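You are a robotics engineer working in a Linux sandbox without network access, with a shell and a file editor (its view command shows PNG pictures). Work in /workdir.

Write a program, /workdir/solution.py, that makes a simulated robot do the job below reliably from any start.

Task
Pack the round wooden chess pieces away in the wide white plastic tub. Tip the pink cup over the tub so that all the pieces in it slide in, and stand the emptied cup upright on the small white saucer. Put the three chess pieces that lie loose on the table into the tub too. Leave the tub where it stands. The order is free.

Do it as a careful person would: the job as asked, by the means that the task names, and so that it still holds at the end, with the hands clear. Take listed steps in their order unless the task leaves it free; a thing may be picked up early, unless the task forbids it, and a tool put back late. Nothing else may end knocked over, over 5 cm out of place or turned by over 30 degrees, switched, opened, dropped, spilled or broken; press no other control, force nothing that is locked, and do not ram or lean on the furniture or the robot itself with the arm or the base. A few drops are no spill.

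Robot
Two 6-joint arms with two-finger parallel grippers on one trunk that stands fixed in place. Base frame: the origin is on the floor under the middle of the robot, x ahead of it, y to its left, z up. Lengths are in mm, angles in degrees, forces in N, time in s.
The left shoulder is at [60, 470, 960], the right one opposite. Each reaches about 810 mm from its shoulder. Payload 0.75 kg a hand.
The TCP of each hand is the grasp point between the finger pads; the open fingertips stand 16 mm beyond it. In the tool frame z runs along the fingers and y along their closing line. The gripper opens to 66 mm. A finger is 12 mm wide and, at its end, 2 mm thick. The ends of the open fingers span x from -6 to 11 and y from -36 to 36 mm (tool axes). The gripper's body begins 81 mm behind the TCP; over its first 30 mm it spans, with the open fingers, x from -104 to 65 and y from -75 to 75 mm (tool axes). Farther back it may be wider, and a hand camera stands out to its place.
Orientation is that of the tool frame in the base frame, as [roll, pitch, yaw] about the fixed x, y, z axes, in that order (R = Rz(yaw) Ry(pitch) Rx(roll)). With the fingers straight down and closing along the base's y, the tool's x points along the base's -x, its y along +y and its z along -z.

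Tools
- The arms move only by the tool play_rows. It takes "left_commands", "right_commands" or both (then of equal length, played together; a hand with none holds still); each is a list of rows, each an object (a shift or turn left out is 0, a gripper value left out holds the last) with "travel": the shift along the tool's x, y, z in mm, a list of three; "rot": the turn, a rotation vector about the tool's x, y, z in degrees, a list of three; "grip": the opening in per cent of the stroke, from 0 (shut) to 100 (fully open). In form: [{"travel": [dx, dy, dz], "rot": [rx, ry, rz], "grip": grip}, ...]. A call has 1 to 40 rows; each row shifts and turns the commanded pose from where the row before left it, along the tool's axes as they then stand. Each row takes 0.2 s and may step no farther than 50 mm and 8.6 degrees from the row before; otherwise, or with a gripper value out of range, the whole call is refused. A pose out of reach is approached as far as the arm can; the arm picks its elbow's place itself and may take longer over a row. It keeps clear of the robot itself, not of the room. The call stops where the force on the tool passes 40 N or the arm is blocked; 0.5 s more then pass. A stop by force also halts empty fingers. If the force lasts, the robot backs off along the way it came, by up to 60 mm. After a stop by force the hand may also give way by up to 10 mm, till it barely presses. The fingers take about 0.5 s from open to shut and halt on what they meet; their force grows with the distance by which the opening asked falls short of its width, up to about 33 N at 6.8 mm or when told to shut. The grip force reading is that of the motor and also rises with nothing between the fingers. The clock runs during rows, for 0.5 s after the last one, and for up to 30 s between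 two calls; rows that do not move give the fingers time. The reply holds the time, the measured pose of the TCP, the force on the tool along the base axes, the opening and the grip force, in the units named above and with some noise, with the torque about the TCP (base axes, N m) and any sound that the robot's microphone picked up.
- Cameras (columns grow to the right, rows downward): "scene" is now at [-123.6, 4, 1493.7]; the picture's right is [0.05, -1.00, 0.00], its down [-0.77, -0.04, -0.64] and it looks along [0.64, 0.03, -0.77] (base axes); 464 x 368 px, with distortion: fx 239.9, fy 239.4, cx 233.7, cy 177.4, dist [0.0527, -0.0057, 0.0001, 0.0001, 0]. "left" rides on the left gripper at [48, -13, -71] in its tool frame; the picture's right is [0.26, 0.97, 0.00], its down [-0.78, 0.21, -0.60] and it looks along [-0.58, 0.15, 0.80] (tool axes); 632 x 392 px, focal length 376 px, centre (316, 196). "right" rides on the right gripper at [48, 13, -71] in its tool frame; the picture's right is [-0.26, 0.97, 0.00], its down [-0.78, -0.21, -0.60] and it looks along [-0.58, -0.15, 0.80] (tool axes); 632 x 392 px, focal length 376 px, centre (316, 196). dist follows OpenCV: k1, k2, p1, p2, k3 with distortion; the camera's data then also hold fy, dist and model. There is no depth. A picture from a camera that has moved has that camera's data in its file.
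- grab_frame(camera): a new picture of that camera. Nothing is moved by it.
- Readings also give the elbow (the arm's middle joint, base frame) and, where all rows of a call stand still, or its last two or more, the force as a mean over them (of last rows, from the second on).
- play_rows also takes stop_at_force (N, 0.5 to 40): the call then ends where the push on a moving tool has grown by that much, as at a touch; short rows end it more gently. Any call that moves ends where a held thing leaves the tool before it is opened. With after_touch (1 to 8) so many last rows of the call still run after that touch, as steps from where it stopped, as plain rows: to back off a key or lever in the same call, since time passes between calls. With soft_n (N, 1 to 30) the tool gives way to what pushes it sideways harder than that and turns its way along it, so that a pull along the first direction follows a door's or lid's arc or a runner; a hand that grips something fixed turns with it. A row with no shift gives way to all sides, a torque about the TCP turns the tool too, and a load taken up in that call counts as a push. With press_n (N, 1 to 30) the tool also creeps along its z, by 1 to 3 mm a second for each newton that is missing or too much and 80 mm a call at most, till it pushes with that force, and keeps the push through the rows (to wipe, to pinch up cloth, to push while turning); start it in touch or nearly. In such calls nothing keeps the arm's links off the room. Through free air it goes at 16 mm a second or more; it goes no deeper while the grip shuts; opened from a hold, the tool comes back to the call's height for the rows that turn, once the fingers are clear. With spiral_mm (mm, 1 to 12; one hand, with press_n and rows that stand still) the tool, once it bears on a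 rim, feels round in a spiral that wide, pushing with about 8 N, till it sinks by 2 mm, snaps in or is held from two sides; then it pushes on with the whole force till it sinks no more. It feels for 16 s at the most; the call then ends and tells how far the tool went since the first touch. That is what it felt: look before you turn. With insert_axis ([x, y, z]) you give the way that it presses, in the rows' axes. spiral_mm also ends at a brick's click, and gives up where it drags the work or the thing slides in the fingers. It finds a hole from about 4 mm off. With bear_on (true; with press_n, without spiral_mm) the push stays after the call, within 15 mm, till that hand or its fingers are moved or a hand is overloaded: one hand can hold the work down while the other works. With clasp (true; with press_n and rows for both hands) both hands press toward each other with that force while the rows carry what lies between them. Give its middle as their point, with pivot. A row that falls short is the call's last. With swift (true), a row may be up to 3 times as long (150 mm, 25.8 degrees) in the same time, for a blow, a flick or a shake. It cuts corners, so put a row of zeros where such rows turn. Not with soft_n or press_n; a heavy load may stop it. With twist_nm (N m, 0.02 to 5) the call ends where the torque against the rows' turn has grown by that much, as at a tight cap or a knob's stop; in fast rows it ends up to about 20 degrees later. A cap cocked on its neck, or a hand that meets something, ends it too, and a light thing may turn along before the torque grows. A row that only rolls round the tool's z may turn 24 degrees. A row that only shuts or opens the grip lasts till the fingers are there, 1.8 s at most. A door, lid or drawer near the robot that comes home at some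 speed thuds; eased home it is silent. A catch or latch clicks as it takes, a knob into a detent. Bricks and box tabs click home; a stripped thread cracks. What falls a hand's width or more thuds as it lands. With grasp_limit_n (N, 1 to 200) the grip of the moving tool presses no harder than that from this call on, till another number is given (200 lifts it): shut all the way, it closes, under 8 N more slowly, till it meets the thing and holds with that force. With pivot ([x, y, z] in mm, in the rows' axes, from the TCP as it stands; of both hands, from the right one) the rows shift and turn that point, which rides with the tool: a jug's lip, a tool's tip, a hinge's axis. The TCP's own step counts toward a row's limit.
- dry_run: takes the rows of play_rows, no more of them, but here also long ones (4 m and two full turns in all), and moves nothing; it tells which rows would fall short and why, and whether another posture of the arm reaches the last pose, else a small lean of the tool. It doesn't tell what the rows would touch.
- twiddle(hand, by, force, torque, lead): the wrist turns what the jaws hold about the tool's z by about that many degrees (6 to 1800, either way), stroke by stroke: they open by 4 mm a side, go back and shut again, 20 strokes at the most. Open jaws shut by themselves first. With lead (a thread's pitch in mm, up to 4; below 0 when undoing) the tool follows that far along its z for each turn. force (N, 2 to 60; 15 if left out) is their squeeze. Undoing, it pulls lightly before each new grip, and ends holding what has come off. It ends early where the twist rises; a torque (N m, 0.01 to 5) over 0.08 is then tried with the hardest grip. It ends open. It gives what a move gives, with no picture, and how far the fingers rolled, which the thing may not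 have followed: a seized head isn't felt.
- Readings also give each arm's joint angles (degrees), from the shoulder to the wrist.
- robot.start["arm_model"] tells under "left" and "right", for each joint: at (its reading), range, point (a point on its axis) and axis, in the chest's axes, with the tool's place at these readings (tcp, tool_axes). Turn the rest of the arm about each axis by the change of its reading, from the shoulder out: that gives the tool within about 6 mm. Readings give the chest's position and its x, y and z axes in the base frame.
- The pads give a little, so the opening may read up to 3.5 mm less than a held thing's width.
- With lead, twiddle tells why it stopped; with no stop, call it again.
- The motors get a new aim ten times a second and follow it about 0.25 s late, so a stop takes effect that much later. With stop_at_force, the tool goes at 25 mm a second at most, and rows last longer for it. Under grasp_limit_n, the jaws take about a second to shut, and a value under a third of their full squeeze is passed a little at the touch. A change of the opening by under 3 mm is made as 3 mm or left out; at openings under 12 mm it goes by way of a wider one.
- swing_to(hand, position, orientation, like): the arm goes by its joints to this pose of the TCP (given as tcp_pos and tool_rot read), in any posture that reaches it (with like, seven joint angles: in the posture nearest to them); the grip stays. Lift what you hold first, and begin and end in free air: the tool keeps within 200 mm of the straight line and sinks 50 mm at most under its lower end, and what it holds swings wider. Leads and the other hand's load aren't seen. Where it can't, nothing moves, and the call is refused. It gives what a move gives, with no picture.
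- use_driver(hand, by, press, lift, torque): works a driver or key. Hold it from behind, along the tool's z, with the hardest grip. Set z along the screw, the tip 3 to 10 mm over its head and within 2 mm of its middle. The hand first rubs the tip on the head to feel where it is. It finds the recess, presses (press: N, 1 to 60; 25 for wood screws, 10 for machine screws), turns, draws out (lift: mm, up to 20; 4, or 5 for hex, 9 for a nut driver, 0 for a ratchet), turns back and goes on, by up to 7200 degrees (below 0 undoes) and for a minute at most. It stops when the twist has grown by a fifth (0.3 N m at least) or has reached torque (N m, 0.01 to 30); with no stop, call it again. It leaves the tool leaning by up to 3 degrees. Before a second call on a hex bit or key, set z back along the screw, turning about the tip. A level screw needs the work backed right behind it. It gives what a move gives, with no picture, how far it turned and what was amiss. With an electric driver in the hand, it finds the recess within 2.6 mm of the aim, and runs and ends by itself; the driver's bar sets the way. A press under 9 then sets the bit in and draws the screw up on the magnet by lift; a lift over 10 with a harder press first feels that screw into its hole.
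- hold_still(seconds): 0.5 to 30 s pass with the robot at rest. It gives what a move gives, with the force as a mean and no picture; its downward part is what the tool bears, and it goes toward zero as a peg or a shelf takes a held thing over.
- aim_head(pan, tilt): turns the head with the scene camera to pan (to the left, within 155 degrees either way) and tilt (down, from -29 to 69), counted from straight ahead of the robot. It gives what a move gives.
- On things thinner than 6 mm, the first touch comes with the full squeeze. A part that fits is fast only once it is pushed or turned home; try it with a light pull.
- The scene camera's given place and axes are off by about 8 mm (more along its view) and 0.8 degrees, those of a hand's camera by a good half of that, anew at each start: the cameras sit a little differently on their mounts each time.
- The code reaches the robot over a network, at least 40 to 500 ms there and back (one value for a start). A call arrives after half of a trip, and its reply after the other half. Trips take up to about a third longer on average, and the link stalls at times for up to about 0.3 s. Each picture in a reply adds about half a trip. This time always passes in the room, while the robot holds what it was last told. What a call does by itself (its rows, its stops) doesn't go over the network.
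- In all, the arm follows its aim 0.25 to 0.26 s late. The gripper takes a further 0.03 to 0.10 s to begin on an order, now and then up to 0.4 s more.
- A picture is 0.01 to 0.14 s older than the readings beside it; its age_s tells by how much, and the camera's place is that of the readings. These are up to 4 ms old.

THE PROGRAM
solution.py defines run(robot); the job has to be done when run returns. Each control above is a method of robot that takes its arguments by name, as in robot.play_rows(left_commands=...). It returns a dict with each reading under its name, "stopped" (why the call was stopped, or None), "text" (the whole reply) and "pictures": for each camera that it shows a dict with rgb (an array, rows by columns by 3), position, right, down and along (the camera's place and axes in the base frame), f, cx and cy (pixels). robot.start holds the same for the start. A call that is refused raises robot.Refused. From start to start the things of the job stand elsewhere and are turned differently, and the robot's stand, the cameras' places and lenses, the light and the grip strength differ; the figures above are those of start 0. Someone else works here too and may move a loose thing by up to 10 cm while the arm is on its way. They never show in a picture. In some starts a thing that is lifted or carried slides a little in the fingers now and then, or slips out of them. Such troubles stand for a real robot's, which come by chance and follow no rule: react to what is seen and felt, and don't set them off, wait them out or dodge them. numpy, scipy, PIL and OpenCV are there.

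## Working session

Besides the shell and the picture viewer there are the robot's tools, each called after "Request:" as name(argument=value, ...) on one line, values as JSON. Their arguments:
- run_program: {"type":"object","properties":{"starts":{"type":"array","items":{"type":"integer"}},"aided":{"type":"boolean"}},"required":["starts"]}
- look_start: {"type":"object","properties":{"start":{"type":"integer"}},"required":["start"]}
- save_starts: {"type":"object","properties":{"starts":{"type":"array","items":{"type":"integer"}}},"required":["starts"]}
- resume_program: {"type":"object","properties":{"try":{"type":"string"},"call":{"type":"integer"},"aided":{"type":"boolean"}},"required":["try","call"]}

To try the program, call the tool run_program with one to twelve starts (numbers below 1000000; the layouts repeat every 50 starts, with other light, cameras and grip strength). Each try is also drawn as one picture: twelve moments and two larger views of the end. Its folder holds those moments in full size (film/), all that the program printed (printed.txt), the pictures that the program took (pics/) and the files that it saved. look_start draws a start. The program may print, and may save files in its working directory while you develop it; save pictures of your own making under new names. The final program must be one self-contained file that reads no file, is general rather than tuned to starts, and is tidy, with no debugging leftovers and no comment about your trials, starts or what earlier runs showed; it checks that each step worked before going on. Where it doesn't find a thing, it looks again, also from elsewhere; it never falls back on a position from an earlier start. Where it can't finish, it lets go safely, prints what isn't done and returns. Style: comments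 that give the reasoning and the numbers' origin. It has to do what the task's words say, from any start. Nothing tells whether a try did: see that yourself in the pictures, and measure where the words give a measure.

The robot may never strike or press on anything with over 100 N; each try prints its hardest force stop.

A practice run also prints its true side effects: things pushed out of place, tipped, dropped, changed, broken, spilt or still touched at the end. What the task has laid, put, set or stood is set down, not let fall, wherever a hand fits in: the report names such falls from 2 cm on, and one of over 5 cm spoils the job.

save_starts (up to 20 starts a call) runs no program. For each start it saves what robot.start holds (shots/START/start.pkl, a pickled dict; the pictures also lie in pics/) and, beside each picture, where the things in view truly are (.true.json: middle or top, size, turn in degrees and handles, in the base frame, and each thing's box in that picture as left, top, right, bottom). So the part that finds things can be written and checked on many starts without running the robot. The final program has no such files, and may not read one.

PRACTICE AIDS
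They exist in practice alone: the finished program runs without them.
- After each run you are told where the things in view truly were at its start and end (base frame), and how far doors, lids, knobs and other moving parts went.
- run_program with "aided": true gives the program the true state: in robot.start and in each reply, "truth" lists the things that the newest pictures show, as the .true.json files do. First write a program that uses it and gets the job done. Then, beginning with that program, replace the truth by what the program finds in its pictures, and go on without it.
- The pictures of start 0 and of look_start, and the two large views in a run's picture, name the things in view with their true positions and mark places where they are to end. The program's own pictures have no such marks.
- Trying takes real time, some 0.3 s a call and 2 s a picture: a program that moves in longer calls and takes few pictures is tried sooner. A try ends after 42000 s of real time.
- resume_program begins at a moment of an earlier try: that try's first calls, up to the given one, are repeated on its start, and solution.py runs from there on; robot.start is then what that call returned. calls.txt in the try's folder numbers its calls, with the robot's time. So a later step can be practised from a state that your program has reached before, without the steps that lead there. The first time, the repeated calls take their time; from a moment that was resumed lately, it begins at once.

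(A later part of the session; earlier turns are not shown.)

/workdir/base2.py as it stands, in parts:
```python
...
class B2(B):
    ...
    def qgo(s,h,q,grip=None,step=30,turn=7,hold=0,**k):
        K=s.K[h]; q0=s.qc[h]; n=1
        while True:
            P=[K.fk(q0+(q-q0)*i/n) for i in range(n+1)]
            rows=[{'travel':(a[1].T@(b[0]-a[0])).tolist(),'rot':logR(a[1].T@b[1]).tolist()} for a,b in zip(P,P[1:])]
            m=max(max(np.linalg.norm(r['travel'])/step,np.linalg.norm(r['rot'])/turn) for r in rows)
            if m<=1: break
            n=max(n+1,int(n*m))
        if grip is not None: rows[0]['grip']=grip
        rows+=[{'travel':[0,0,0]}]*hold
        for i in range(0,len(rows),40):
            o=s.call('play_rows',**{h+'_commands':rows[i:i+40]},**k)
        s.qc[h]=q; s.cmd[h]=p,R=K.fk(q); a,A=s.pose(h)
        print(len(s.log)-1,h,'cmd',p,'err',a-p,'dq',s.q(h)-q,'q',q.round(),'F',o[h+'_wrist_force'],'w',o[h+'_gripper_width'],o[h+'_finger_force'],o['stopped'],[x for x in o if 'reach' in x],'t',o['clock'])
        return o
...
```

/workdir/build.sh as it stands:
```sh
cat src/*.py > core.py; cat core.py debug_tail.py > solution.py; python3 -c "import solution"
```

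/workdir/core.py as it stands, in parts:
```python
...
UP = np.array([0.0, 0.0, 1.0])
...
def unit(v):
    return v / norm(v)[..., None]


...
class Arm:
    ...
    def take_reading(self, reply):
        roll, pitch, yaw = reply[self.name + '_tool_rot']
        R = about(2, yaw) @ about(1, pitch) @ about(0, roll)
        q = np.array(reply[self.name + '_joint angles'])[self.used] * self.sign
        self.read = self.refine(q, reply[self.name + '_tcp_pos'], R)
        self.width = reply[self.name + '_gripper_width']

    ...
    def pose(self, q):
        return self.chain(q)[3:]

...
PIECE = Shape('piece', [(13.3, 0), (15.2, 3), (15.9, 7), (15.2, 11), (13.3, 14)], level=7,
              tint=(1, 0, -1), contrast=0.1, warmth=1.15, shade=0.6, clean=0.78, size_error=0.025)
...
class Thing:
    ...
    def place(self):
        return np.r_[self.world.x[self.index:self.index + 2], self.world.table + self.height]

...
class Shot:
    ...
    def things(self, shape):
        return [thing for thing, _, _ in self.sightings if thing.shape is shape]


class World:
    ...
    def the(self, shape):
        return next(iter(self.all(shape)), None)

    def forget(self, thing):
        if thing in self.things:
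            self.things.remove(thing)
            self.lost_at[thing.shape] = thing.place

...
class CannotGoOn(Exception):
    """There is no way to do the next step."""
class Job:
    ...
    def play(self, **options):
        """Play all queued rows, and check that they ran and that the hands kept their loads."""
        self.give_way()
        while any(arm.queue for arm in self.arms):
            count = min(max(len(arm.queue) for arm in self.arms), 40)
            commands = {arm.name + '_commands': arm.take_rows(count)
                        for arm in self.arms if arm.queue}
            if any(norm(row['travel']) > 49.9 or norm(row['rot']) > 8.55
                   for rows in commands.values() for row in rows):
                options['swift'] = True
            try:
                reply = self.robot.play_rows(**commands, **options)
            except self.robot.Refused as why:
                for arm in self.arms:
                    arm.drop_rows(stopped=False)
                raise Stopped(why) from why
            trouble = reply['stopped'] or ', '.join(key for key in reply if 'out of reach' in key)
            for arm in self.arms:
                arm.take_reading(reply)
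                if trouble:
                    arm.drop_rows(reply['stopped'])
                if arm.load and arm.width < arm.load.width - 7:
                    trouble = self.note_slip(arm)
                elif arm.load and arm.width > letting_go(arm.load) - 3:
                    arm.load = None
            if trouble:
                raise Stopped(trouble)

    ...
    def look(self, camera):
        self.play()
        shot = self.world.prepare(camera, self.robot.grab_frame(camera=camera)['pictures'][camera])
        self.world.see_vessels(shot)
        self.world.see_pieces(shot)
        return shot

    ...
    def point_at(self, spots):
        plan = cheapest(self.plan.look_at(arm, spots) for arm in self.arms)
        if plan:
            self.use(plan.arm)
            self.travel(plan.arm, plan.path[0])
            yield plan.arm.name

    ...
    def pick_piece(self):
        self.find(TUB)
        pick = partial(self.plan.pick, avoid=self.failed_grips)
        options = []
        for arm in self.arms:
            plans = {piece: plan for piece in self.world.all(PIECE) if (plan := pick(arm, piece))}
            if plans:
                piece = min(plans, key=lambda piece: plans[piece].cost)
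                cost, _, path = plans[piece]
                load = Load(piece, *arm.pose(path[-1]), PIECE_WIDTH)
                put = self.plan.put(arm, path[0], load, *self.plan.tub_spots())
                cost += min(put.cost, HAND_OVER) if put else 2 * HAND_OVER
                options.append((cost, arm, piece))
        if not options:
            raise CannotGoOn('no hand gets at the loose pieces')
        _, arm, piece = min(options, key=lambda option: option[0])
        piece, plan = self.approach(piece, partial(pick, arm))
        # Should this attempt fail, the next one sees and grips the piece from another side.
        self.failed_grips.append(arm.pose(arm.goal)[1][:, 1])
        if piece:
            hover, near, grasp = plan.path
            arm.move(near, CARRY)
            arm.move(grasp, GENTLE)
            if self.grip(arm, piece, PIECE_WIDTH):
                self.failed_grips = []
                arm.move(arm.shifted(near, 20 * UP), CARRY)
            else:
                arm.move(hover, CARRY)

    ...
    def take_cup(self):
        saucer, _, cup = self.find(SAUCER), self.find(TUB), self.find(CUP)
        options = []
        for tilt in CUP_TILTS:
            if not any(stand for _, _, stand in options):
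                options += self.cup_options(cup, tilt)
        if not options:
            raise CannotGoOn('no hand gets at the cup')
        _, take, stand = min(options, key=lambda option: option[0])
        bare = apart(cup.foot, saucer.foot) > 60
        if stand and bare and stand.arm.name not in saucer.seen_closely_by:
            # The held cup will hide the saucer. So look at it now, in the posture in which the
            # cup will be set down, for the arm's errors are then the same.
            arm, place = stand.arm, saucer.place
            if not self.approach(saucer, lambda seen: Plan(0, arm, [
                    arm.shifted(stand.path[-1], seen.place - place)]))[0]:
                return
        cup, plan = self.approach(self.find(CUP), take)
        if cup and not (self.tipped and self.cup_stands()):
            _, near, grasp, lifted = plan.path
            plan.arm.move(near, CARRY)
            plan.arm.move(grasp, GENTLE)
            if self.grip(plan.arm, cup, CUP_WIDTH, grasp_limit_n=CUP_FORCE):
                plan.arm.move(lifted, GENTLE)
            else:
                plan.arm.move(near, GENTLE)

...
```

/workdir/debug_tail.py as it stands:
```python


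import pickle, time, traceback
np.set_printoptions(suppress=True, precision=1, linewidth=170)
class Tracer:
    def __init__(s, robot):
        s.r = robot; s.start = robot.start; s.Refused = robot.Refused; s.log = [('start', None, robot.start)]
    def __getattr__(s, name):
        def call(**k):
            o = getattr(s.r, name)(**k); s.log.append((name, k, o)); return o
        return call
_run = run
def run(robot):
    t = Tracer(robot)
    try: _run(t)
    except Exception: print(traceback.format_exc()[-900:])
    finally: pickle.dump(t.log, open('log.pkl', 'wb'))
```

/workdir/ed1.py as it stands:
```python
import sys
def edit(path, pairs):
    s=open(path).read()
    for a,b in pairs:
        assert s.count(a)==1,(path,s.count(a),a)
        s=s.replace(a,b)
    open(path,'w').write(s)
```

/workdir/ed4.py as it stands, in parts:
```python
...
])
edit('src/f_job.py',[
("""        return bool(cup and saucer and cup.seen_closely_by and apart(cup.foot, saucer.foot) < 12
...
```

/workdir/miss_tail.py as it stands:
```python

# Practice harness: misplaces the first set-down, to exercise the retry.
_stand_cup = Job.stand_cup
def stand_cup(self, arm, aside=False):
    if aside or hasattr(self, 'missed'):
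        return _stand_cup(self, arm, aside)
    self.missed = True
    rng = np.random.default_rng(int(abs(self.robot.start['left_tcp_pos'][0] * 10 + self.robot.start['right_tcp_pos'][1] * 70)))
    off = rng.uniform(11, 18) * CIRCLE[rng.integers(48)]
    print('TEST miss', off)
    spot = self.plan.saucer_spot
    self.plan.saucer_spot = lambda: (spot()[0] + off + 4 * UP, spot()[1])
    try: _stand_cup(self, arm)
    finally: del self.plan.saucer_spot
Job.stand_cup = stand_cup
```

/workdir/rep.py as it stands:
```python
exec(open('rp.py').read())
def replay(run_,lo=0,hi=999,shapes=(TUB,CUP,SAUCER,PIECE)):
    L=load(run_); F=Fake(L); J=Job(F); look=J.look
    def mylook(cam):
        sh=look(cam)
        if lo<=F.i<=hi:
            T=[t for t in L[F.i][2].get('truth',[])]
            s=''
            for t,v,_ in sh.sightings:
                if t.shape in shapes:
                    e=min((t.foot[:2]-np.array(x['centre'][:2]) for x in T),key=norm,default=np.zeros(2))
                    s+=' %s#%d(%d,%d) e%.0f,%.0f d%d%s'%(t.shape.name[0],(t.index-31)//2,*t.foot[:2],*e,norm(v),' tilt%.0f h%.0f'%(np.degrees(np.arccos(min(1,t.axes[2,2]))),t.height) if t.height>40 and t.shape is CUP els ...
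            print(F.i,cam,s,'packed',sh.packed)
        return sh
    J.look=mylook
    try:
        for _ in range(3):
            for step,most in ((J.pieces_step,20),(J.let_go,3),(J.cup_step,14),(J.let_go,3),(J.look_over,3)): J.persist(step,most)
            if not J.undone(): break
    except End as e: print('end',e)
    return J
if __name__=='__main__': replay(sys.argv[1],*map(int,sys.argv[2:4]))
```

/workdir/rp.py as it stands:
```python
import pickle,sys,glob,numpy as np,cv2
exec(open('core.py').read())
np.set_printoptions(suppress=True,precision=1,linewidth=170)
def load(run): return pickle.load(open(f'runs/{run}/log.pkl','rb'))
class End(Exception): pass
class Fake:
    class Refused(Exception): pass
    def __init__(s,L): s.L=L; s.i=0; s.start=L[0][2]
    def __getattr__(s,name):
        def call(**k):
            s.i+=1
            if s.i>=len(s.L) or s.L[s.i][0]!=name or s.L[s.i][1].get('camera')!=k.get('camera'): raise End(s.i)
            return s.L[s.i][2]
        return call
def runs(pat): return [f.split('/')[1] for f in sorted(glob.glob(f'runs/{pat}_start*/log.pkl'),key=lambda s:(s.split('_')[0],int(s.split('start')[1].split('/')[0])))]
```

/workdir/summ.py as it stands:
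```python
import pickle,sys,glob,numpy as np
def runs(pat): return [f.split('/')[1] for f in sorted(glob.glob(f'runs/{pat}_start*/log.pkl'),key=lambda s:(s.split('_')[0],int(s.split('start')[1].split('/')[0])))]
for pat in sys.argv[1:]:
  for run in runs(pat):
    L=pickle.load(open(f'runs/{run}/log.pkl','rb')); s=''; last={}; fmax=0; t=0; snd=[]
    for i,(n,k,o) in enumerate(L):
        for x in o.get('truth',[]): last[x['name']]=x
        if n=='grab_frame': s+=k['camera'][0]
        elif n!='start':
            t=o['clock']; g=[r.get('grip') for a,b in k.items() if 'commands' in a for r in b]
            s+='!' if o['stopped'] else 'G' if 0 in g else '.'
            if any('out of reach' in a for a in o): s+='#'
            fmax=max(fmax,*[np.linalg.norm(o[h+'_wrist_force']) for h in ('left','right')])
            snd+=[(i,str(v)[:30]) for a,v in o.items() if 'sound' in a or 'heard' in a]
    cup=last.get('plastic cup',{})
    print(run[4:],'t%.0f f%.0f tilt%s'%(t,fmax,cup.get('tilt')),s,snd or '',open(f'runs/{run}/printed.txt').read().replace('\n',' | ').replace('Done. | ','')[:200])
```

View /workdir/view/m.png

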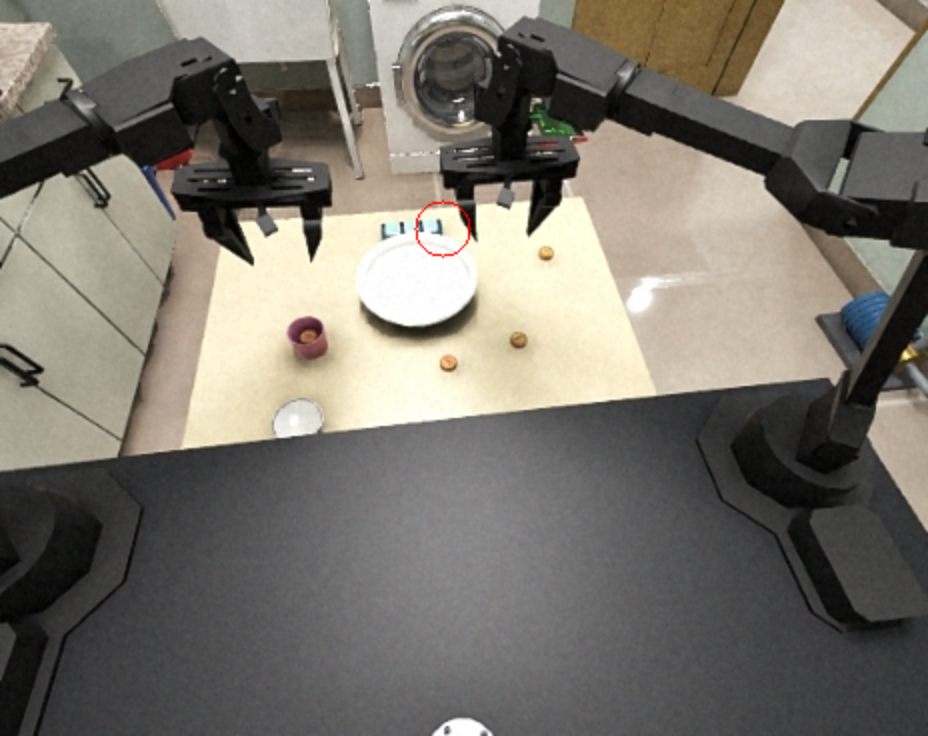

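```bash
cd /workdir && python - <<'E'
from ed1 import edit
edit('src/f_job.py',[("""        if not options:
            raise CannotGoOn('no hand gets at the loose pieces')
""","""        if not options:     # seen from afar, a corner of something else may pass for a piece
            piece = self.world.the(PIECE)
            if any(piece in self.look(camera).things(PIECE)
                   for camera in self.point_at(piece.place[None])):
                raise CannotGoOn('no hand gets at the loose pieces')
            self.world.forget(piece)
            return
""")])
E
sh build.sh; cp core.py core_021.py; cat core.py debug_tail.py miss_tail.py > solution.py; python -c "import ast;ast.parse(open('solution.py').read())"
```

```text
(no output)
```

Request:
run_program(starts=[150,153,155,158,162,176,212,28], aided=true)

```text
start 150: the program ran to its end; ended at 61 s after 50 calls; force stops 0; side effects: none; picture: runs/021_start150/film.png
truly, at the start (base frame, mm): plastic cup middle [400.0, 200.0, 755.0], turned 90.0 degrees; coconut basin middle [498.0, -2.0, 760.0], turned -107.0 degrees; red adviser chess piece middle [400.0, 200.0, 755.0], turned 90.0 degrees; red elephant chess piece middle [400.0, 200.0, 741.0], turned 90.0 degrees; dipping dish middle [243.0, 213.0, 741.0], turned 34.0 degrees; black general chess piece middle [573.0, -273.0, 737.0], turned 49.0 degrees; black elephant chess piece middle [364.0, -176.0, 737.0], turned -63.0 degrees; red horse chess piece middle [330.0, -42.0, 737.0], turned -158.0 degrees; folding table middle [450.0, 0.0, 365.0], turned 90.0 degrees
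truly, at the end (base frame, mm): plastic cup middle [247.0, 204.0, 768.0], turned 15.0 degrees; coconut basin middle [497.0, -2.0, 760.0], turned -107.0 degrees; red adviser chess piece middle [494.0, 4.0, 750.0], turned 63.0 degrees; red elephant chess piece middle [442.0, 19.0, 741.0], turned 73.0 degrees; dipping dish middle [247.0, 204.0, 741.0], turned 31.0 degrees; black general chess piece middle [526.0, -3.0, 741.0], turned 118.0 degrees; black elephant chess piece middle [473.0, 16.0, 741.0], turned -98.0 degrees; red horse chess piece middle [484.0, -38.0, 741.0], turned -146.0 degrees
TEST miss [-9.9 -9.9  0. ]
Done.

start 153: the program ran to its end; ended at 64 s after 48 calls; force stops 0; side effects: none; picture: runs/021_start153/film.png
truly, at the start (base frame, mm): plastic cup middle [400.0, 200.0, 755.0], turned 90.0 degrees; coconut basin middle [530.0, 0.0, 760.0], turned 90.0 degrees; red adviser chess piece middle [400.0, 200.0, 755.0], turned 90.0 degrees; red elephant chess piece middle [400.0, 200.0, 741.0], turned 90.0 degrees; dipping dish middle [258.0, 227.0, 741.0], turned 100.0 degrees; black general chess piece middle [431.0, -204.0, 737.0], turned -90.0 degrees; black elephant chess piece middle [355.0, 5.0, 737.0], turned 44.0 degrees; red horse chess piece middle [280.0, -109.0, 737.0], turned 4.0 degrees
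truly, at the end (base frame, mm): plastic cup middle [260.0, 226.0, 768.0], turned 79.0 degrees; coconut basin middle [528.0, 0.0, 760.0], turned 90.0 degrees; red adviser chess piece middle [475.0, 21.0, 741.0], turned 37.0 degrees; red elephant chess piece middle [469.0, -13.0, 749.0], turned 156.0 degrees; dipping dish middle [260.0, 226.0, 741.0], turned 102.0 degrees; black general chess piece middle [520.0, -32.0, 741.0], turned -136.0 degrees; black elephant chess piece middle [523.0, 49.0, 741.0], turned 161.0 degrees; red horse chess piece middle [560.0, 1.0, 741.0], turned -15.0 degrees
TEST miss [ 4.6 11.1  0. ]
Done.

start 155: the program ran to its end; ended at 73 s after 49 calls; force stops 0; side effects: none; picture: runs/021_start155/film.png
truly, at the start (base frame, mm): plastic cup middle [450.0, 150.0, 755.0], turned 90.0 degrees; coconut basin middle [580.0, -50.0, 760.0], turned 90.0 degrees; red adviser chess piece middle [450.0, 150.0, 755.0], turned 90.0 degrees; red elephant chess piece middle [450.0, 150.0, 741.0], turned 90.0 degrees; dipping dish middle [303.0, 117.0, 741.0], turned -175.0 degrees; black general chess piece middle [585.0, -215.0, 737.0], turned -5.0 degrees; black elephant chess piece middle [421.0, -260.0, 737.0], turned 127.0 degrees; red horse chess piece middle [293.0, -29.0, 737.0], turned 132.0 degrees
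truly, at the end (base frame, mm): plastic cup middle [303.0, 121.0, 767.0], turned -79.0 degrees; coconut basin middle [580.0, -50.0, 760.0], turned 90.0 degrees; red adviser chess piece middle [555.0, 0.0, 741.0], turned -60.0 degrees; red elephant chess piece middle [526.0, -33.0, 748.0], turned -97.0 degrees; dipping dish middle [303.0, 121.0, 741.0], turned -179.0 degrees; black general chess piece middle [610.0, -48.0, 741.0], turned 122.0 degrees; black elephant chess piece middle [562.0, -81.0, 741.0], turned 97.0 degrees; red horse chess piece middle [555.0, -36.0, 741.0], turned 100.0 degrees
TEST miss [-13.1  10.1   0. ]
Done.

start 158: the program ran to its end; ended at 78 s after 54 calls; force stops 0; side effects: none; picture: runs/021_start158/film.png
truly, at the start (base frame, mm): plastic cup middle [450.0, 200.0, 755.0], turned 90.0 degrees; coconut basin middle [559.0, 15.0, 760.0], turned 175.0 degrees; red adviser chess piece middle [450.0, 200.0, 755.0], turned 90.0 degrees; dipping dish middle [243.0, 168.0, 741.0], turned 74.0 degrees; black general chess piece middle [396.0, -276.0, 737.0], turned -6.0 degrees; black elephant chess piece middle [485.0, -137.0, 737.0], turned -37.0 degrees; red horse chess piece middle [308.0, -37.0, 737.0], turned -15.0 degrees; folding table middle [500.0, 0.0, 365.0], turned 90.0 degrees
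truly, at the end (base frame, mm): plastic cup middle [243.0, 170.0, 767.0], turned 20.0 degrees; coconut basin middle [559.0, 15.0, 760.0], turned 175.0 degrees; red adviser chess piece middle [503.0, 2.0, 741.0], turned -129.0 degrees; red elephant chess piece middle [516.0, 26.0, 749.0], turned 148.0 degrees; dipping dish middle [243.0, 170.0, 741.0], turned 76.0 degrees; black general chess piece middle [546.0, -10.0, 741.0], turned -156.0 degrees; black elephant chess piece middle [555.0, -5.0, 755.0], turned -40.0 degrees; red horse chess piece middle [548.0, 47.0, 741.0], turned 89.0 degrees
TEST miss [-11.   -1.4   0. ]
Done.

start 162: the program ran to its end; ended at 71 s after 65 calls; force stops 0; side effects: none; picture: runs/021_start162/film.png
truly, at the start (base frame, mm): plastic cup middle [500.0, -300.0, 755.0], turned -90.0 degrees; coconut basin middle [370.0, -100.0, 760.0], turned -90.0 degrees; red adviser chess piece middle [500.0, -300.0, 755.0], turned -90.0 degrees; dipping dish middle [703.0, -293.0, 741.0], turned -126.0 degrees; black general chess piece middle [416.0, 106.0, 737.0], turned 142.0 degrees; black elephant chess piece middle [502.0, 78.0, 737.0], turned -75.0 degrees; red horse chess piece middle [569.0, 27.0, 737.0], turned 163.0 degrees; detergent tablet middle [230.0, -140.0, 743.0], turned -90.0 degrees; detergent tablet middle [230.0, -100.0, 743.0], turned -90.0 degrees; detergent tablet tray middle [230.0, -100.0, 737.0], turned -90.0 degrees; detergent tablet middle [230.0, -60.0, 743.0], turned -90.0 degrees
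truly, at the end (base frame, mm): plastic cup middle [704.0, -300.0, 768.0], turned 134.0 degrees; coconut basin middle [370.0, -100.0, 760.0], turned -90.0 degrees; red adviser chess piece middle [367.0, -138.0, 741.0], turned 25.0 degrees; red elephant chess piece middle [375.0, -161.0, 749.0], turned 19.0 degrees; dipping dish middle [704.0, -300.0, 741.0], turned -132.0 degrees; black general chess piece middle [357.0, -70.0, 741.0], turned -178.0 degrees; black elephant chess piece middle [342.0, -111.0, 741.0], turned -62.0 degrees; red horse chess piece middle [396.0, -100.0, 741.0], turned 139.0 degrees; detergent tablet middle [230.0, -140.0, 743.0], turned -90.0 degrees; detergent tablet middle [230.0, -100.0, 743.0], turned -90.0 degrees; detergent tablet tray middle [230.0, -100.0, 737.0], turned -90.0 degrees; detergent tablet middle [230.0, -60.0, 743.0], turned -90.0 degrees
TEST miss [10.4 -6.   0. ]
Done.

start 176: the program ran to its end; ended at 75 s after 47 calls; force stops 0; side effects: none; picture: runs/021_start176/film.png
truly, at the start (base frame, mm): plastic cup middle [500.0, 100.0, 755.0], turned 90.0 degrees; coconut basin middle [630.0, -100.0, 760.0], turned 90.0 degrees; red adviser chess piece middle [500.0, 100.0, 755.0], turned 90.0 degrees; dipping dish middle [313.0, 21.0, 741.0], turned 119.0 degrees; black general chess piece middle [485.0, -279.0, 737.0], turned -18.0 degrees; black elephant chess piece middle [356.0, -117.0, 737.0], turned 131.0 degrees; red horse chess piece middle [486.0, 15.0, 737.0], turned 49.0 degrees
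truly, at the end (base frame, mm): plastic cup middle [315.0, 21.0, 767.0], turned -158.0 degrees; coconut basin middle [627.0, -100.0, 760.0], turned 91.0 degrees; red adviser chess piece middle [596.0, -58.0, 749.0], turned 136.0 degrees; red elephant chess piece middle [629.0, -76.0, 748.0], turned -28.0 degrees; dipping dish middle [314.0, 21.0, 741.0], turned 122.0 degrees; black general chess piece middle [602.0, -90.0, 741.0], turned 124.0 degrees; black elephant chess piece middle [615.0, -129.0, 741.0], turned -41.0 degrees; red horse chess piece middle [654.0, -101.0, 741.0], turned 19.0 degrees
TEST miss [ 0.  13.8  0. ]
Done.

start 212: the program ran to its end; ended at 83 s after 49 calls; force stops 0; side effects: none; picture: runs/021_start212/film.png
truly, at the start (base frame, mm): plastic cup middle [500.0, -300.0, 755.0], turned -90.0 degrees; coconut basin middle [370.0, -100.0, 760.0], turned -90.0 degrees; red adviser chess piece middle [500.0, -300.0, 755.0], turned -90.0 degrees; dipping dish middle [703.0, -293.0, 741.0], turned -126.0 degrees; black general chess piece middle [416.0, 106.0, 737.0], turned 142.0 degrees; black elephant chess piece middle [502.0, 78.0, 737.0], turned -75.0 degrees; red horse chess piece middle [569.0, 27.0, 737.0], turned 163.0 degrees; detergent tablet middle [230.0, -60.0, 743.0], turned -90.0 degrees; detergent tablet middle [230.0, -140.0, 743.0], turned -90.0 degrees; detergent tablet middle [230.0, -100.0, 743.0], turned -90.0 degrees; detergent tablet tray middle [230.0, -100.0, 737.0], turned -90.0 degrees
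truly, at the end (base frame, mm): plastic cup middle [693.0, -290.0, 768.0], turned 170.0 degrees; coconut basin middle [370.0, -100.0, 760.0], turned -90.0 degrees; red adviser chess piece middle [351.0, -155.0, 741.0], turned -13.0 degrees; red elephant chess piece middle [348.0, -103.0, 741.0], turned 27.0 degrees; dipping dish middle [693.0, -290.0, 741.0], turned -146.0 degrees; black general chess piece middle [332.0, -69.0, 741.0], turned 117.0 degrees; black elephant chess piece middle [388.0, -127.0, 741.0], turned -62.0 degrees; red horse chess piece middle [393.0, -87.0, 741.0], turned 122.0 degrees; detergent tablet middle [230.0, -140.0, 743.0], turned -90.0 degrees; detergent tablet middle [230.0, -100.0, 743.0], turned -90.0 degrees; detergent tablet tray middle [230.0, -100.0, 737.0], turned -90.0 degrees; detergent tablet middle [230.0, -60.0, 743.0], turned -90.0 degrees
TEST miss [-13.4   5.5   0. ]
Done.

start 28: the program ran to its end; ended at 81 s after 51 calls; force stops 0; side effects: none; picture: runs/021_start28/film.png
truly, at the start (base frame, mm): plastic cup middle [400.0, 200.0, 755.0], turned 90.0 degrees; coconut basin middle [530.0, 0.0, 760.0], turned 90.0 degrees; red adviser chess piece middle [400.0, 200.0, 755.0], turned 90.0 degrees; red elephant chess piece middle [400.0, 200.0, 741.0], turned 90.0 degrees; dipping dish middle [286.0, 54.0, 741.0], turned -76.0 degrees; black general chess piece middle [429.0, -186.0, 737.0], turned -79.0 degrees; black elephant chess piece middle [251.0, -42.0, 737.0], turned -146.0 degrees; red horse chess piece middle [366.0, 17.0, 737.0], turned -107.0 degrees; folding table middle [450.0, 0.0, 365.0], turned 90.0 degrees
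truly, at the end (base frame, mm): plastic cup middle [297.0, 49.0, 768.0], turned 74.0 degrees; coconut basin middle [522.0, -3.0, 760.0], turned 87.0 degrees; red adviser chess piece middle [493.0, 50.0, 749.0], turned -49.0 degrees; red elephant chess piece middle [508.0, -8.0, 749.0], turned -139.0 degrees; dipping dish middle [297.0, 49.0, 741.0], turned -87.0 degrees; black general chess piece middle [485.0, -15.0, 741.0], turned -144.0 degrees; black elephant chess piece middle [533.0, 40.0, 741.0], turned -98.0 degrees; red horse chess piece middle [553.0, -21.0, 741.0], turned 175.0 degrees
TEST miss [11.4 -1.5  0. ]
Done.
```

```bash
cd /workdir && python summ.py 021 | cut -c1-200; python rep.py 021_start155 22 60 | cut -c1-150; python rep.py 021_start28 22 60 | cut -c1-150
```

```text
start28 t79 f29 tilt1 .rrG.rl..l.lG.l..s.lG.lr..lG.lr.rsl..l.lG.rsl..l.sl  TEST miss [11.4 -1.5  0. ] | 
start150 t60 f29 tilt1 .rG.rl..rG.rl..rG.r..r.l.lG.lr.rsl..l.lG.rsl..l.sl  TEST miss [-9.9 -9.9  0. ] | 
start153 t64 f31 tilt1 .rrG.r..lG.l..rG.rl..l.lG.lr.rsl..l.lG.rsl..l.sl  TEST miss [ 4.6 11.1  0. ] | 
start155 t72 f29 tilt1 .rrG.rl..rG.rl..rG.rl..l.lG.l..rl..l.lG.rsl..l.sl [(30, 'thud')] TEST miss [-13.1  10.1   0. ] | 
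start158 t77 f28 tilt1 .l.llG.lr..rG.r..rG.r..l.llGG.lr.rsl..l.l.lG.rsl..l.sl  TEST miss [-11.   -1.4   0. ] | 
start162 t70 f37 tilt2 .l.l.lG.lr..lG.lr..lG.lr..r.rG.rl..lsr..r.rs.r.r.r.r.rG.lsr..r.sr  TEST miss [10.4 -6.   0. ] | 
start176 t74 f30 tilt2 .rG.r..rG.r..rG.rl..r.rG.rl.lsr..r.rG.lsr..r.sr  TEST miss [ 0.  13.8  0. ] | 
start212 t82 f35 tilt2 .llG.l..lG.lr..lG.lr..r.rG.rl.lsr..r.rG.lsr..r.sr  TEST miss [-13.4   5.5   0. ] | 
24 left  c#1(448,146) e-1,-3 d194 s#2(302,113) e-0,-3 d212 packed 0
26 left  c#1(448,146) e-1,-3 d171 packed 0
29 left  t#0(578,-50) e-2,-1 d172 packed 0
32 right  t#0(578,-50) e-1,-1 d553 s#2(302,114) e-1,-3 d652 packed 0
33 left  packed 0
36 left  c#6(310,120) e8,-0 d180 tilt22 h47 s#2(302,115) e-0,-5 d209 packed 0
38 left  c#6(311,120) e8,-1 d172 tilt22 h47 s#2(302,116) e-1,-5 d198 packed 0
41 right  t#0(578,-50) e-1,-1 d553 packed 0
42 scene  t#0(578,-50) e-2,-1 d999 s#2(302,116) e-1,-4 d866 packed 0
43 left  packed 0
46 left  c#7(301,116) e-1,-4 d182 tilt2 h47 s#2(302,116) e-1,-4 d212 packed 0
48 scene  t#0(578,-50) e-2,-1 d1000 c#7(301,117) e-1,-4 d876 tilt2 h47 packed 0
49 left  t#0(578,-50) e-2,-1 d631 packed 0
23 left  packed 0
24 right  t#0(522,-1) e0,0 d548 c#1(396,198) e-4,-1 d722 packed 0
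27 left  c#1(394,202) e-6,2 d174 packed 0
30 left  packed 0
31 right  t#0(520,0) e-1,3 d553 packed 0
33 right  t#0(520,0) e-2,3 d555 packed 0
34 scene  t#0(520,0) e-2,3 d919 packed 0
35 left  packed 0
38 left  c#7(291,52) e-2,2 d191 tilt13 h47 packed 0
40 left  c#7(291,52) e-2,2 d169 tilt13 h47 s#8(289,49) e-4,0 d202 packed 0
43 right  t#0(520,0) e-2,3 d554 packed 0
44 scene  t#0(519,0) e-2,3 d918 packed 0
45 left  packed 0
48 left  c#9(290,48) e-6,-0 d179 tilt0 h47 s#8(290,49) e-6,0 d214 packed 0
50 scene  t#0(519,0) e-2,3 d954 c#9(290,48) e-6,-0 d837 tilt0 h47 packed 0
51 left  t#0(519,0) e-3,3 d571 packed 0
```

View /workdir/runs/021_start155/film.png

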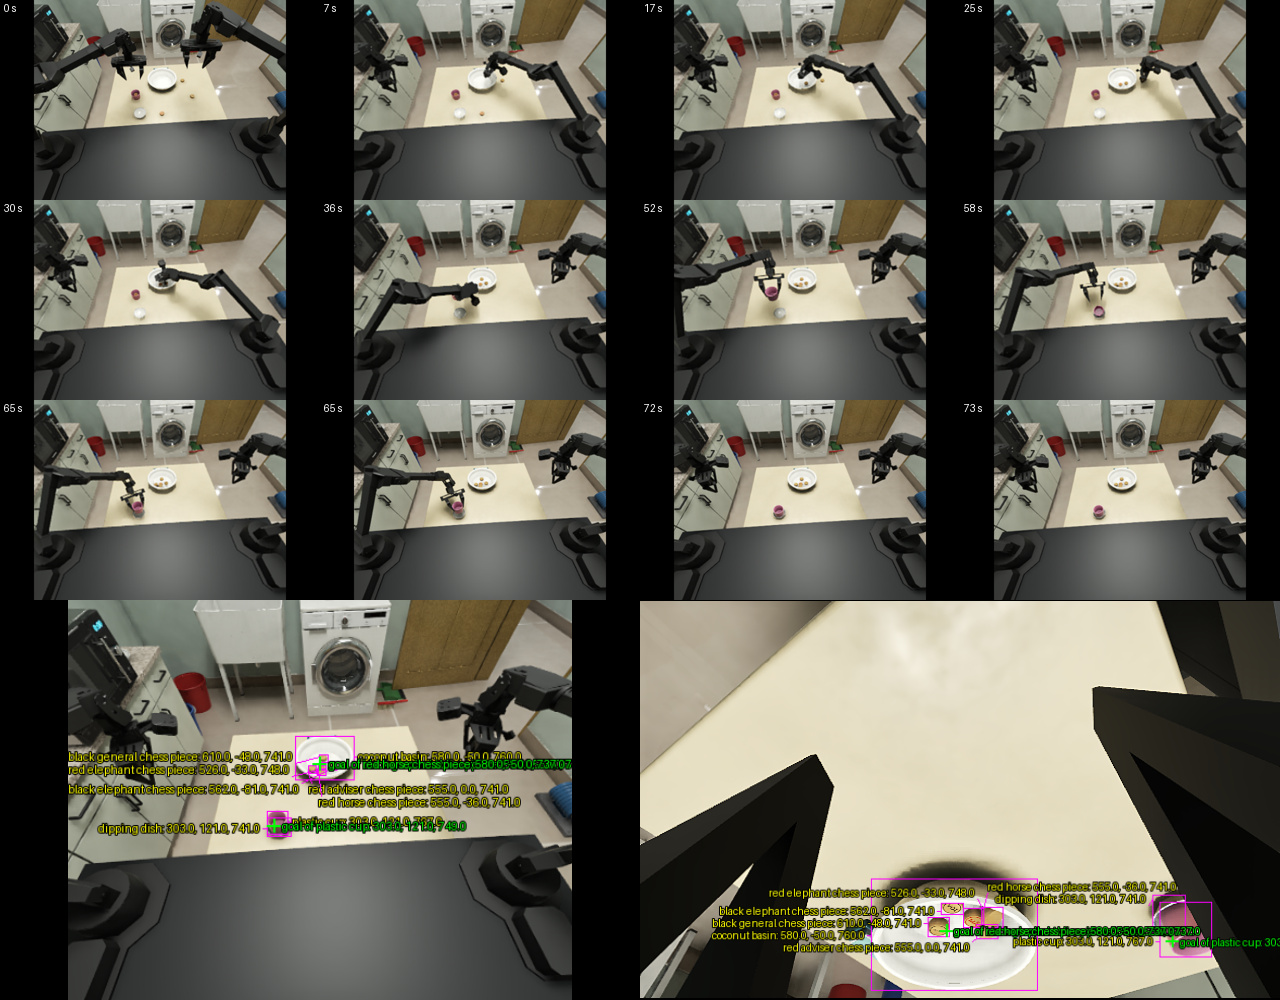

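```bash
cd /workdir && cat rp.py; sed -n 22,32p runs/020_start155/calls.txt | cut -c1-150; sed -n 24,34p runs/014_start28/calls.txt | cut -c1-150; python - <<'E'
exec(open('rp.py').read())
for r in ('020_start155','021_start155','014_start28'):
    L=load(r)
    print(r,[(i,n[:4],k.get('camera','') if k else '',round(o['left_gripper_width'],1),[t['tilt'] for t in o.get('truth',[]) if t['name']=='plastic cup']) for i,(n,k,o) in enumerate(L) if 24<=i<=36])
E
```

```text
import pickle,sys,glob,numpy as np,cv2
exec(open('core.py').read())
np.set_printoptions(suppress=True,precision=1,linewidth=170)
def load(run): return pickle.load(open(f'runs/{run}/log.pkl','rb'))
class End(Exception): pass
class Fake:
    class Refused(Exception): pass
    def __init__(s,L): s.L=L; s.i=0; s.start=L[0][2]
    def __getattr__(s,name):
        def call(**k):
            s.i+=1
            if s.i>=len(s.L) or s.L[s.i][0]!=name or s.L[s.i][1].get('camera')!=k.get('camera'): raise End(s.i)
            return s.L[s.i][2]
        return call
def runs(pat): return [f.split('/')[1] for f in sorted(glob.glob(f'runs/{pat}_start*/log.pkl'),key=lambda s:(s.split('_')[0],int(s.split('start')[1].split('/')[0])))]
22 32.8 s play_rows
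23 33.1 s grab_frame
24 34.4 s play_rows
25 34.7 s grab_frame
26 37.6 s play_rows
27 40.6 s play_rows
28 40.8 s grab_frame
29 49.8 s play_rows
30 50.0 s grab_frame
31 50.5 s grab_frame
32 52.8 s play_rows
24 35.8 s grab_frame
25 38.0 s play_rows
26 40.7 s play_rows
27 41.1 s grab_frame
28 42.6 s play_rows
29 43.0 s grab_frame
30 46.3 s play_rows
31 49.0 s play_rows
32 49.4 s grab_frame
33 56.7 s play_rows
34 57.1 s grab_frameTraceback (most recent call last):
  File "<stdin>", line 4, in <module>
KeyError: 'left_gripper_width'
```

```bash
cd /workdir && python - <<'E'
exec(open('rp.py').read())
for r in ('020_start155','021_start155','014_start28'):
    L=load(r)
    print(r,[(i,k.get('camera','') if k else '',o.get('left_gripper_width'),[t['tilt'] for t in o.get('truth',[]) if t['name']=='plastic cup']) for i,(n,k,o) in enumerate(L) if 24<=i<=36])
E
cat > resume_tail.py <<'E'

# Practice harness: feeds the logged replies of an earlier try up to the resumed call.
class Resumed:
    def __init__(s, robot, log, n):
        s.r, s.L, s.n, s.i = robot, log, n, 0
        s.start, s.Refused = log[0][2], robot.Refused
    def __getattr__(s, name):
        def call(**k):
            s.i += 1
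            if s.i <= s.n:
                assert s.L[s.i][0] == name and s.L[s.i][1].get('camera') == k.get('camera'), s.i
                return s.L[s.i][2]
            return getattr(s.r, name)(**k)
        return call
_run2 = run
def run(robot):
    _run2(Resumed(robot, pickle.load(open('/workdir/runs/RUN/log.pkl', 'rb')), CALL))
E
sed 's/RUN/020_start155/; s/CALL/27/' resume_tail.py | cat core.py debug_tail.py - > solution.py
```

```text
020_start155 [(24, '', 65.9, [0]), (25, 'left', None, [0]), (26, '', 55.4, [0]), (27, '', 56.5, [37]), (28, 'left', None, [37]), (29, '', 56.5, [37]), (30, 'right', None, [37]), (31, 'left', None, [37]), (32, '', 56.5, [37]), (33, 'left', None, [38]), (34, 'right', None, [38]), (35, '', 56.5, [37]), (36, 'right', None, [37])]
021_start155 [(24, 'left', None, [0]), (25, '', 65.9, [0]), (26, 'left', None, [0]), (27, '', 58.0, [0]), (28, '', 58.0, [1]), (29, 'left', None, [1]), (30, '', 57.5, [1]), (31, '', 57.5, [1]), (32, 'right', None, [1]), (33, 'left', None, [1]), (34, '', 57.5, [1]), (35, '', 65.9, [21]), (36, 'left', None, [21])]
014_start28 [(24, 'left', None, [0]), (25, '', 65.9, [0]), (26, '', 65.9, [0]), (27, 'left', None, [0]), (28, '', 65.9, [0]), (29, 'left', None, [0]), (30, '', 56.3, [0]), (31, '', 56.8, [17]), (32, 'left', None, [17]), (33, '', 55.4, [19]), (34, 'right', None, [19]), (35, 'scene', None, [19]), (36, 'left', None, [19])]
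```

Request:
resume_program(try="020_start155", call=27, aided=true)

```text
start 155: the program ran to its end; ended at 77 s after 25 calls; force stops 0; side effects: none; picture: runs/022_start155/film.png
truly, at the start (base frame, mm): plastic cup middle [450.0, 150.0, 755.0], turned 90.0 degrees; coconut basin middle [580.0, -50.0, 760.0], turned 90.0 degrees; red adviser chess piece middle [450.0, 150.0, 755.0], turned 90.0 degrees; red elephant chess piece middle [450.0, 150.0, 741.0], turned 90.0 degrees; dipping dish middle [303.0, 117.0, 741.0], turned -175.0 degrees; black general chess piece middle [585.0, -215.0, 737.0], turned -5.0 degrees; black elephant chess piece middle [421.0, -260.0, 737.0], turned 127.0 degrees; red horse chess piece middle [293.0, -29.0, 737.0], turned 132.0 degrees
truly, at the end (base frame, mm): plastic cup middle [303.0, 116.0, 767.0], turned 107.0 degrees; coconut basin middle [580.0, -51.0, 760.0], turned 90.0 degrees; red adviser chess piece middle [520.0, -91.0, 751.0], turned 135.0 degrees; red elephant chess piece middle [538.0, -72.0, 749.0], turned 49.0 degrees; dipping dish middle [302.0, 116.0, 741.0], turned -176.0 degrees; black general chess piece middle [612.0, -48.0, 741.0], turned 124.0 degrees; black elephant chess piece middle [564.0, -78.0, 741.0], turned 95.0 degrees; red horse chess piece middle [561.0, -40.0, 741.0], turned 87.0 degrees
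Done.
```

```bash
cd /workdir && cat > g1.py <<'E'
exec(open('rep.py').read().split("if __name__")[0])
import io,contextlib
from multiprocessing import Pool
def one(r):
    L=load(r); out=[]
    with contextlib.redirect_stdout(io.StringIO()): J=replay(r,1,0)
    W=J.world
    for i,(n,k,o) in enumerate(L):
        if n=='play_rows' and k.get('grasp_limit_n') and i+2<len(L):
            name=[a for a in ('left','right') if any(row.get('grip')==0 for row in k.get(a+'_commands',[]))][0]
            arm=W.arms[name]; arm.take_reading(o); p,R=arm.pose(arm.joints)
            def cup(j): return next((t for t in L[j][2].get('truth',[]) if t['name']=='plastic cup'),None)
            c0,c1,c2=cup(i-1),cup(i),cup(i+1)
            if not(c0 and c1 and c2) or c0['tilt']>3 or c0['centre'][2]>760: continue
            h=unit(R[:,2]*[1,1,0]); side=np.cross(UP,h)
            d=np.array(c0['centre'])+10*UP-p; m=np.array(c1['centre'])-c0['centre']
            o2=L[i+1][2]
            out.append((r,i,name,o[name+'_gripper_width'],o[name+'_finger_force'],o2.get(name+'_gripper_width',0),d@h,d@side,d[2],m@h,m@side,c1['tilt'],c2['tilt'],np.degrees(np.arccos(-R[2,2]))))
    return out
if __name__=='__main__':
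    with Pool(2) as P: res=sum(P.map(one,sum([runs(p) for p in sys.argv[1:]],[])),[])
    res.sort(key=lambda x:x[3])
    print(len(res),'run i arm width force width2 | ahead side up | moved ahead side | tilt tilt2 tool')
    for x in res[:16]+res[-4:]: print('%-13s %2d %-5s %.1f %.1f %.1f | %5.1f %5.1f %5.1f | %4.1f %4.1f | %d %d %.0f'%x)
    A=np.array([x[3:] for x in res]); print(np.percentile(A,[5,25,50,75,95],axis=0))
    print('most tilted after lift'); 
    for x in sorted(res,key=lambda x:-x[12])[:6]: print('%-13s %2d %-5s %.1f %.1f %.1f | %5.1f %5.1f %5.1f | %4.1f %4.1f | %d %d %.0f'%x)
E
python g1.py 012 013 014 015 016 017 018 019 020 021
```

```text
119 run i arm width force width2 | ahead side up | moved ahead side | tilt tilt2 tool
012_start25   24 left  55.1 9.9 55.1 |  -2.4  -2.1   5.2 |  0.5  1.3 | 0 1 46
016_start61   26 left  55.4 10.1 55.4 |  -1.7   2.8   4.7 |  0.3 -1.0 | 0 1 46
017_start104  28 left  55.4 10.7 0.0 |  -1.8  10.1   3.7 | -0.9 -2.7 | 0 0 46
018_start113  25 left  55.4 10.6 0.0 |  -4.0   4.0   4.1 |  0.3 -4.5 | 0 88 46
020_start155  26 left  55.4 9.6 56.5 |  -3.9   2.9   5.0 | -0.1 -2.2 | 0 37 46
012_start6    35 left  55.5 10.2 55.5 |  -0.1  -3.2   4.0 | -0.5 -1.3 | 0 0 47
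015_start29   30 left  55.5 9.7 55.5 |  -1.4   6.4   5.1 | -0.4 -3.6 | 0 0 46
018_start111  30 left  55.5 9.1 55.5 |  -2.8   2.2   6.0 |  0.0  0.0 | 0 0 46
012_start5    25 left  55.7 10.4 55.7 |  -4.3   7.9   9.9 | -0.0 -2.2 | 0 1 45
017_start104  34 left  55.7 10.1 55.7 |  -2.7   9.8   5.7 | -0.6 -2.8 | 0 0 46
019_start129  26 left  55.7 10.4 55.7 |  -0.8   4.4   3.4 |  0.3 -0.9 | 0 0 46
020_start212  26 right 55.7 12.2 55.7 |  -0.1   2.1   2.5 |  1.3  0.5 | 0 0 46
021_start212  26 right 55.7 11.0 55.7 |  -0.1   1.0   2.9 |  0.4  0.9 | 0 0 46
017_start102  26 left  55.8 10.4 0.0 |  -0.4  -2.7   4.6 |  0.6  1.3 | 0 0 46
019_start125  24 left  55.8 10.4 55.8 |  -1.6  -0.9   1.8 | -0.4  0.9 | 0 1 47
019_start161  26 left  55.8 12.6 55.8 |  -2.5   1.9   3.1 |  0.0  0.0 | 0 1 46
013_start8    26 left  60.4 11.0 60.4 |  -2.6  -5.3  -4.9 |  4.6  2.2 | 0 1 46
020_start158  31 left  60.9 9.6 59.4 |   0.5  -6.5 -13.2 |  1.8  2.6 | 0 0 46
013_start2    68 left  61.0 10.1 61.0 |  -1.7   7.9  -9.4 |  7.7 -7.1 | 0 1 46
014_start19   30 left  61.0 9.7 60.8 |  -0.8  -4.8  -6.8 |  5.1  3.1 | 0 2 46
[[55.5  9.3  0.  -5.6 -5.7 -5.6 -0.4 -3.6  0.   0.  45.5]
 [56.3  9.8 55.9 -3.6 -2.6  0.8  0.  -1.4  0.   0.  45.9]
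 [57.6 10.  57.2 -1.7  1.   2.6  0.4  0.   0.   1.  46.1]
 [58.2 10.5 58.   0.3  3.7  4.3  0.8  1.3  0.   1.  46.3]
 [60.  11.9 59.7  1.9  7.6  6.2  3.5  2.9  0.  19.  46.7]]
most tilted after lift
018_start113  25 left  55.4 10.6 0.0 |  -4.0   4.0   4.1 |  0.3 -4.5 | 0 88 46
018_start117  25 left  56.3 9.9 0.0 |  -2.3  -3.7  -0.3 |  0.4 -0.9 | 0 88 46
018_start119  34 left  56.5 11.4 0.0 |  -3.1   0.8   3.3 |  0.0  0.0 | 0 88 46
018_start110  27 left  57.8 9.6 0.0 |  -0.0  -4.1   2.1 |  0.8 -0.6 | 0 88 46
018_start115  25 left  59.0 9.7 0.0 |   1.9  -0.0   1.7 |  0.7  0.7 | 0 65 46
020_start155  26 left  55.4 9.6 56.5 |  -3.9   2.9   5.0 | -0.1 -2.2 | 0 37 46
```

```bash
cd /workdir && sh build.sh && tail -5 solution.py && grep -l "slipped" runs/0*/printed.txt | tr '\n' ' '
```

```text
def run(robot):
    t = Tracer(robot)
    try: _run(t)
    except Exception: print(traceback.format_exc()[-900:])
    finally: pickle.dump(t.log, open('log.pkl', 'wb'))
runs/013_start4/printed.txt runs/017_start100/printed.txt runs/017_start101/printed.txt runs/017_start102/printed.txt runs/017_start103/printed.txt runs/017_start104/printed.txt runs/017_start105/printed.txt runs/017_start106/printed.txt runs/017_start107/printed.txt runs/017_start108/printed.txt runs/017_start109/printed.txt runs/018_start110/printed.txt runs/018_start111/printed.txt runs/018_start112/printed.txt runs/018_start113/printed.txt runs/018_start114/printed.txt runs/018_start115/printed.txt runs/018_start116/printed.txt runs/018_start117/printed.txt runs/018_start118/printed.txt runs/018_start119/printed.txt 
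```

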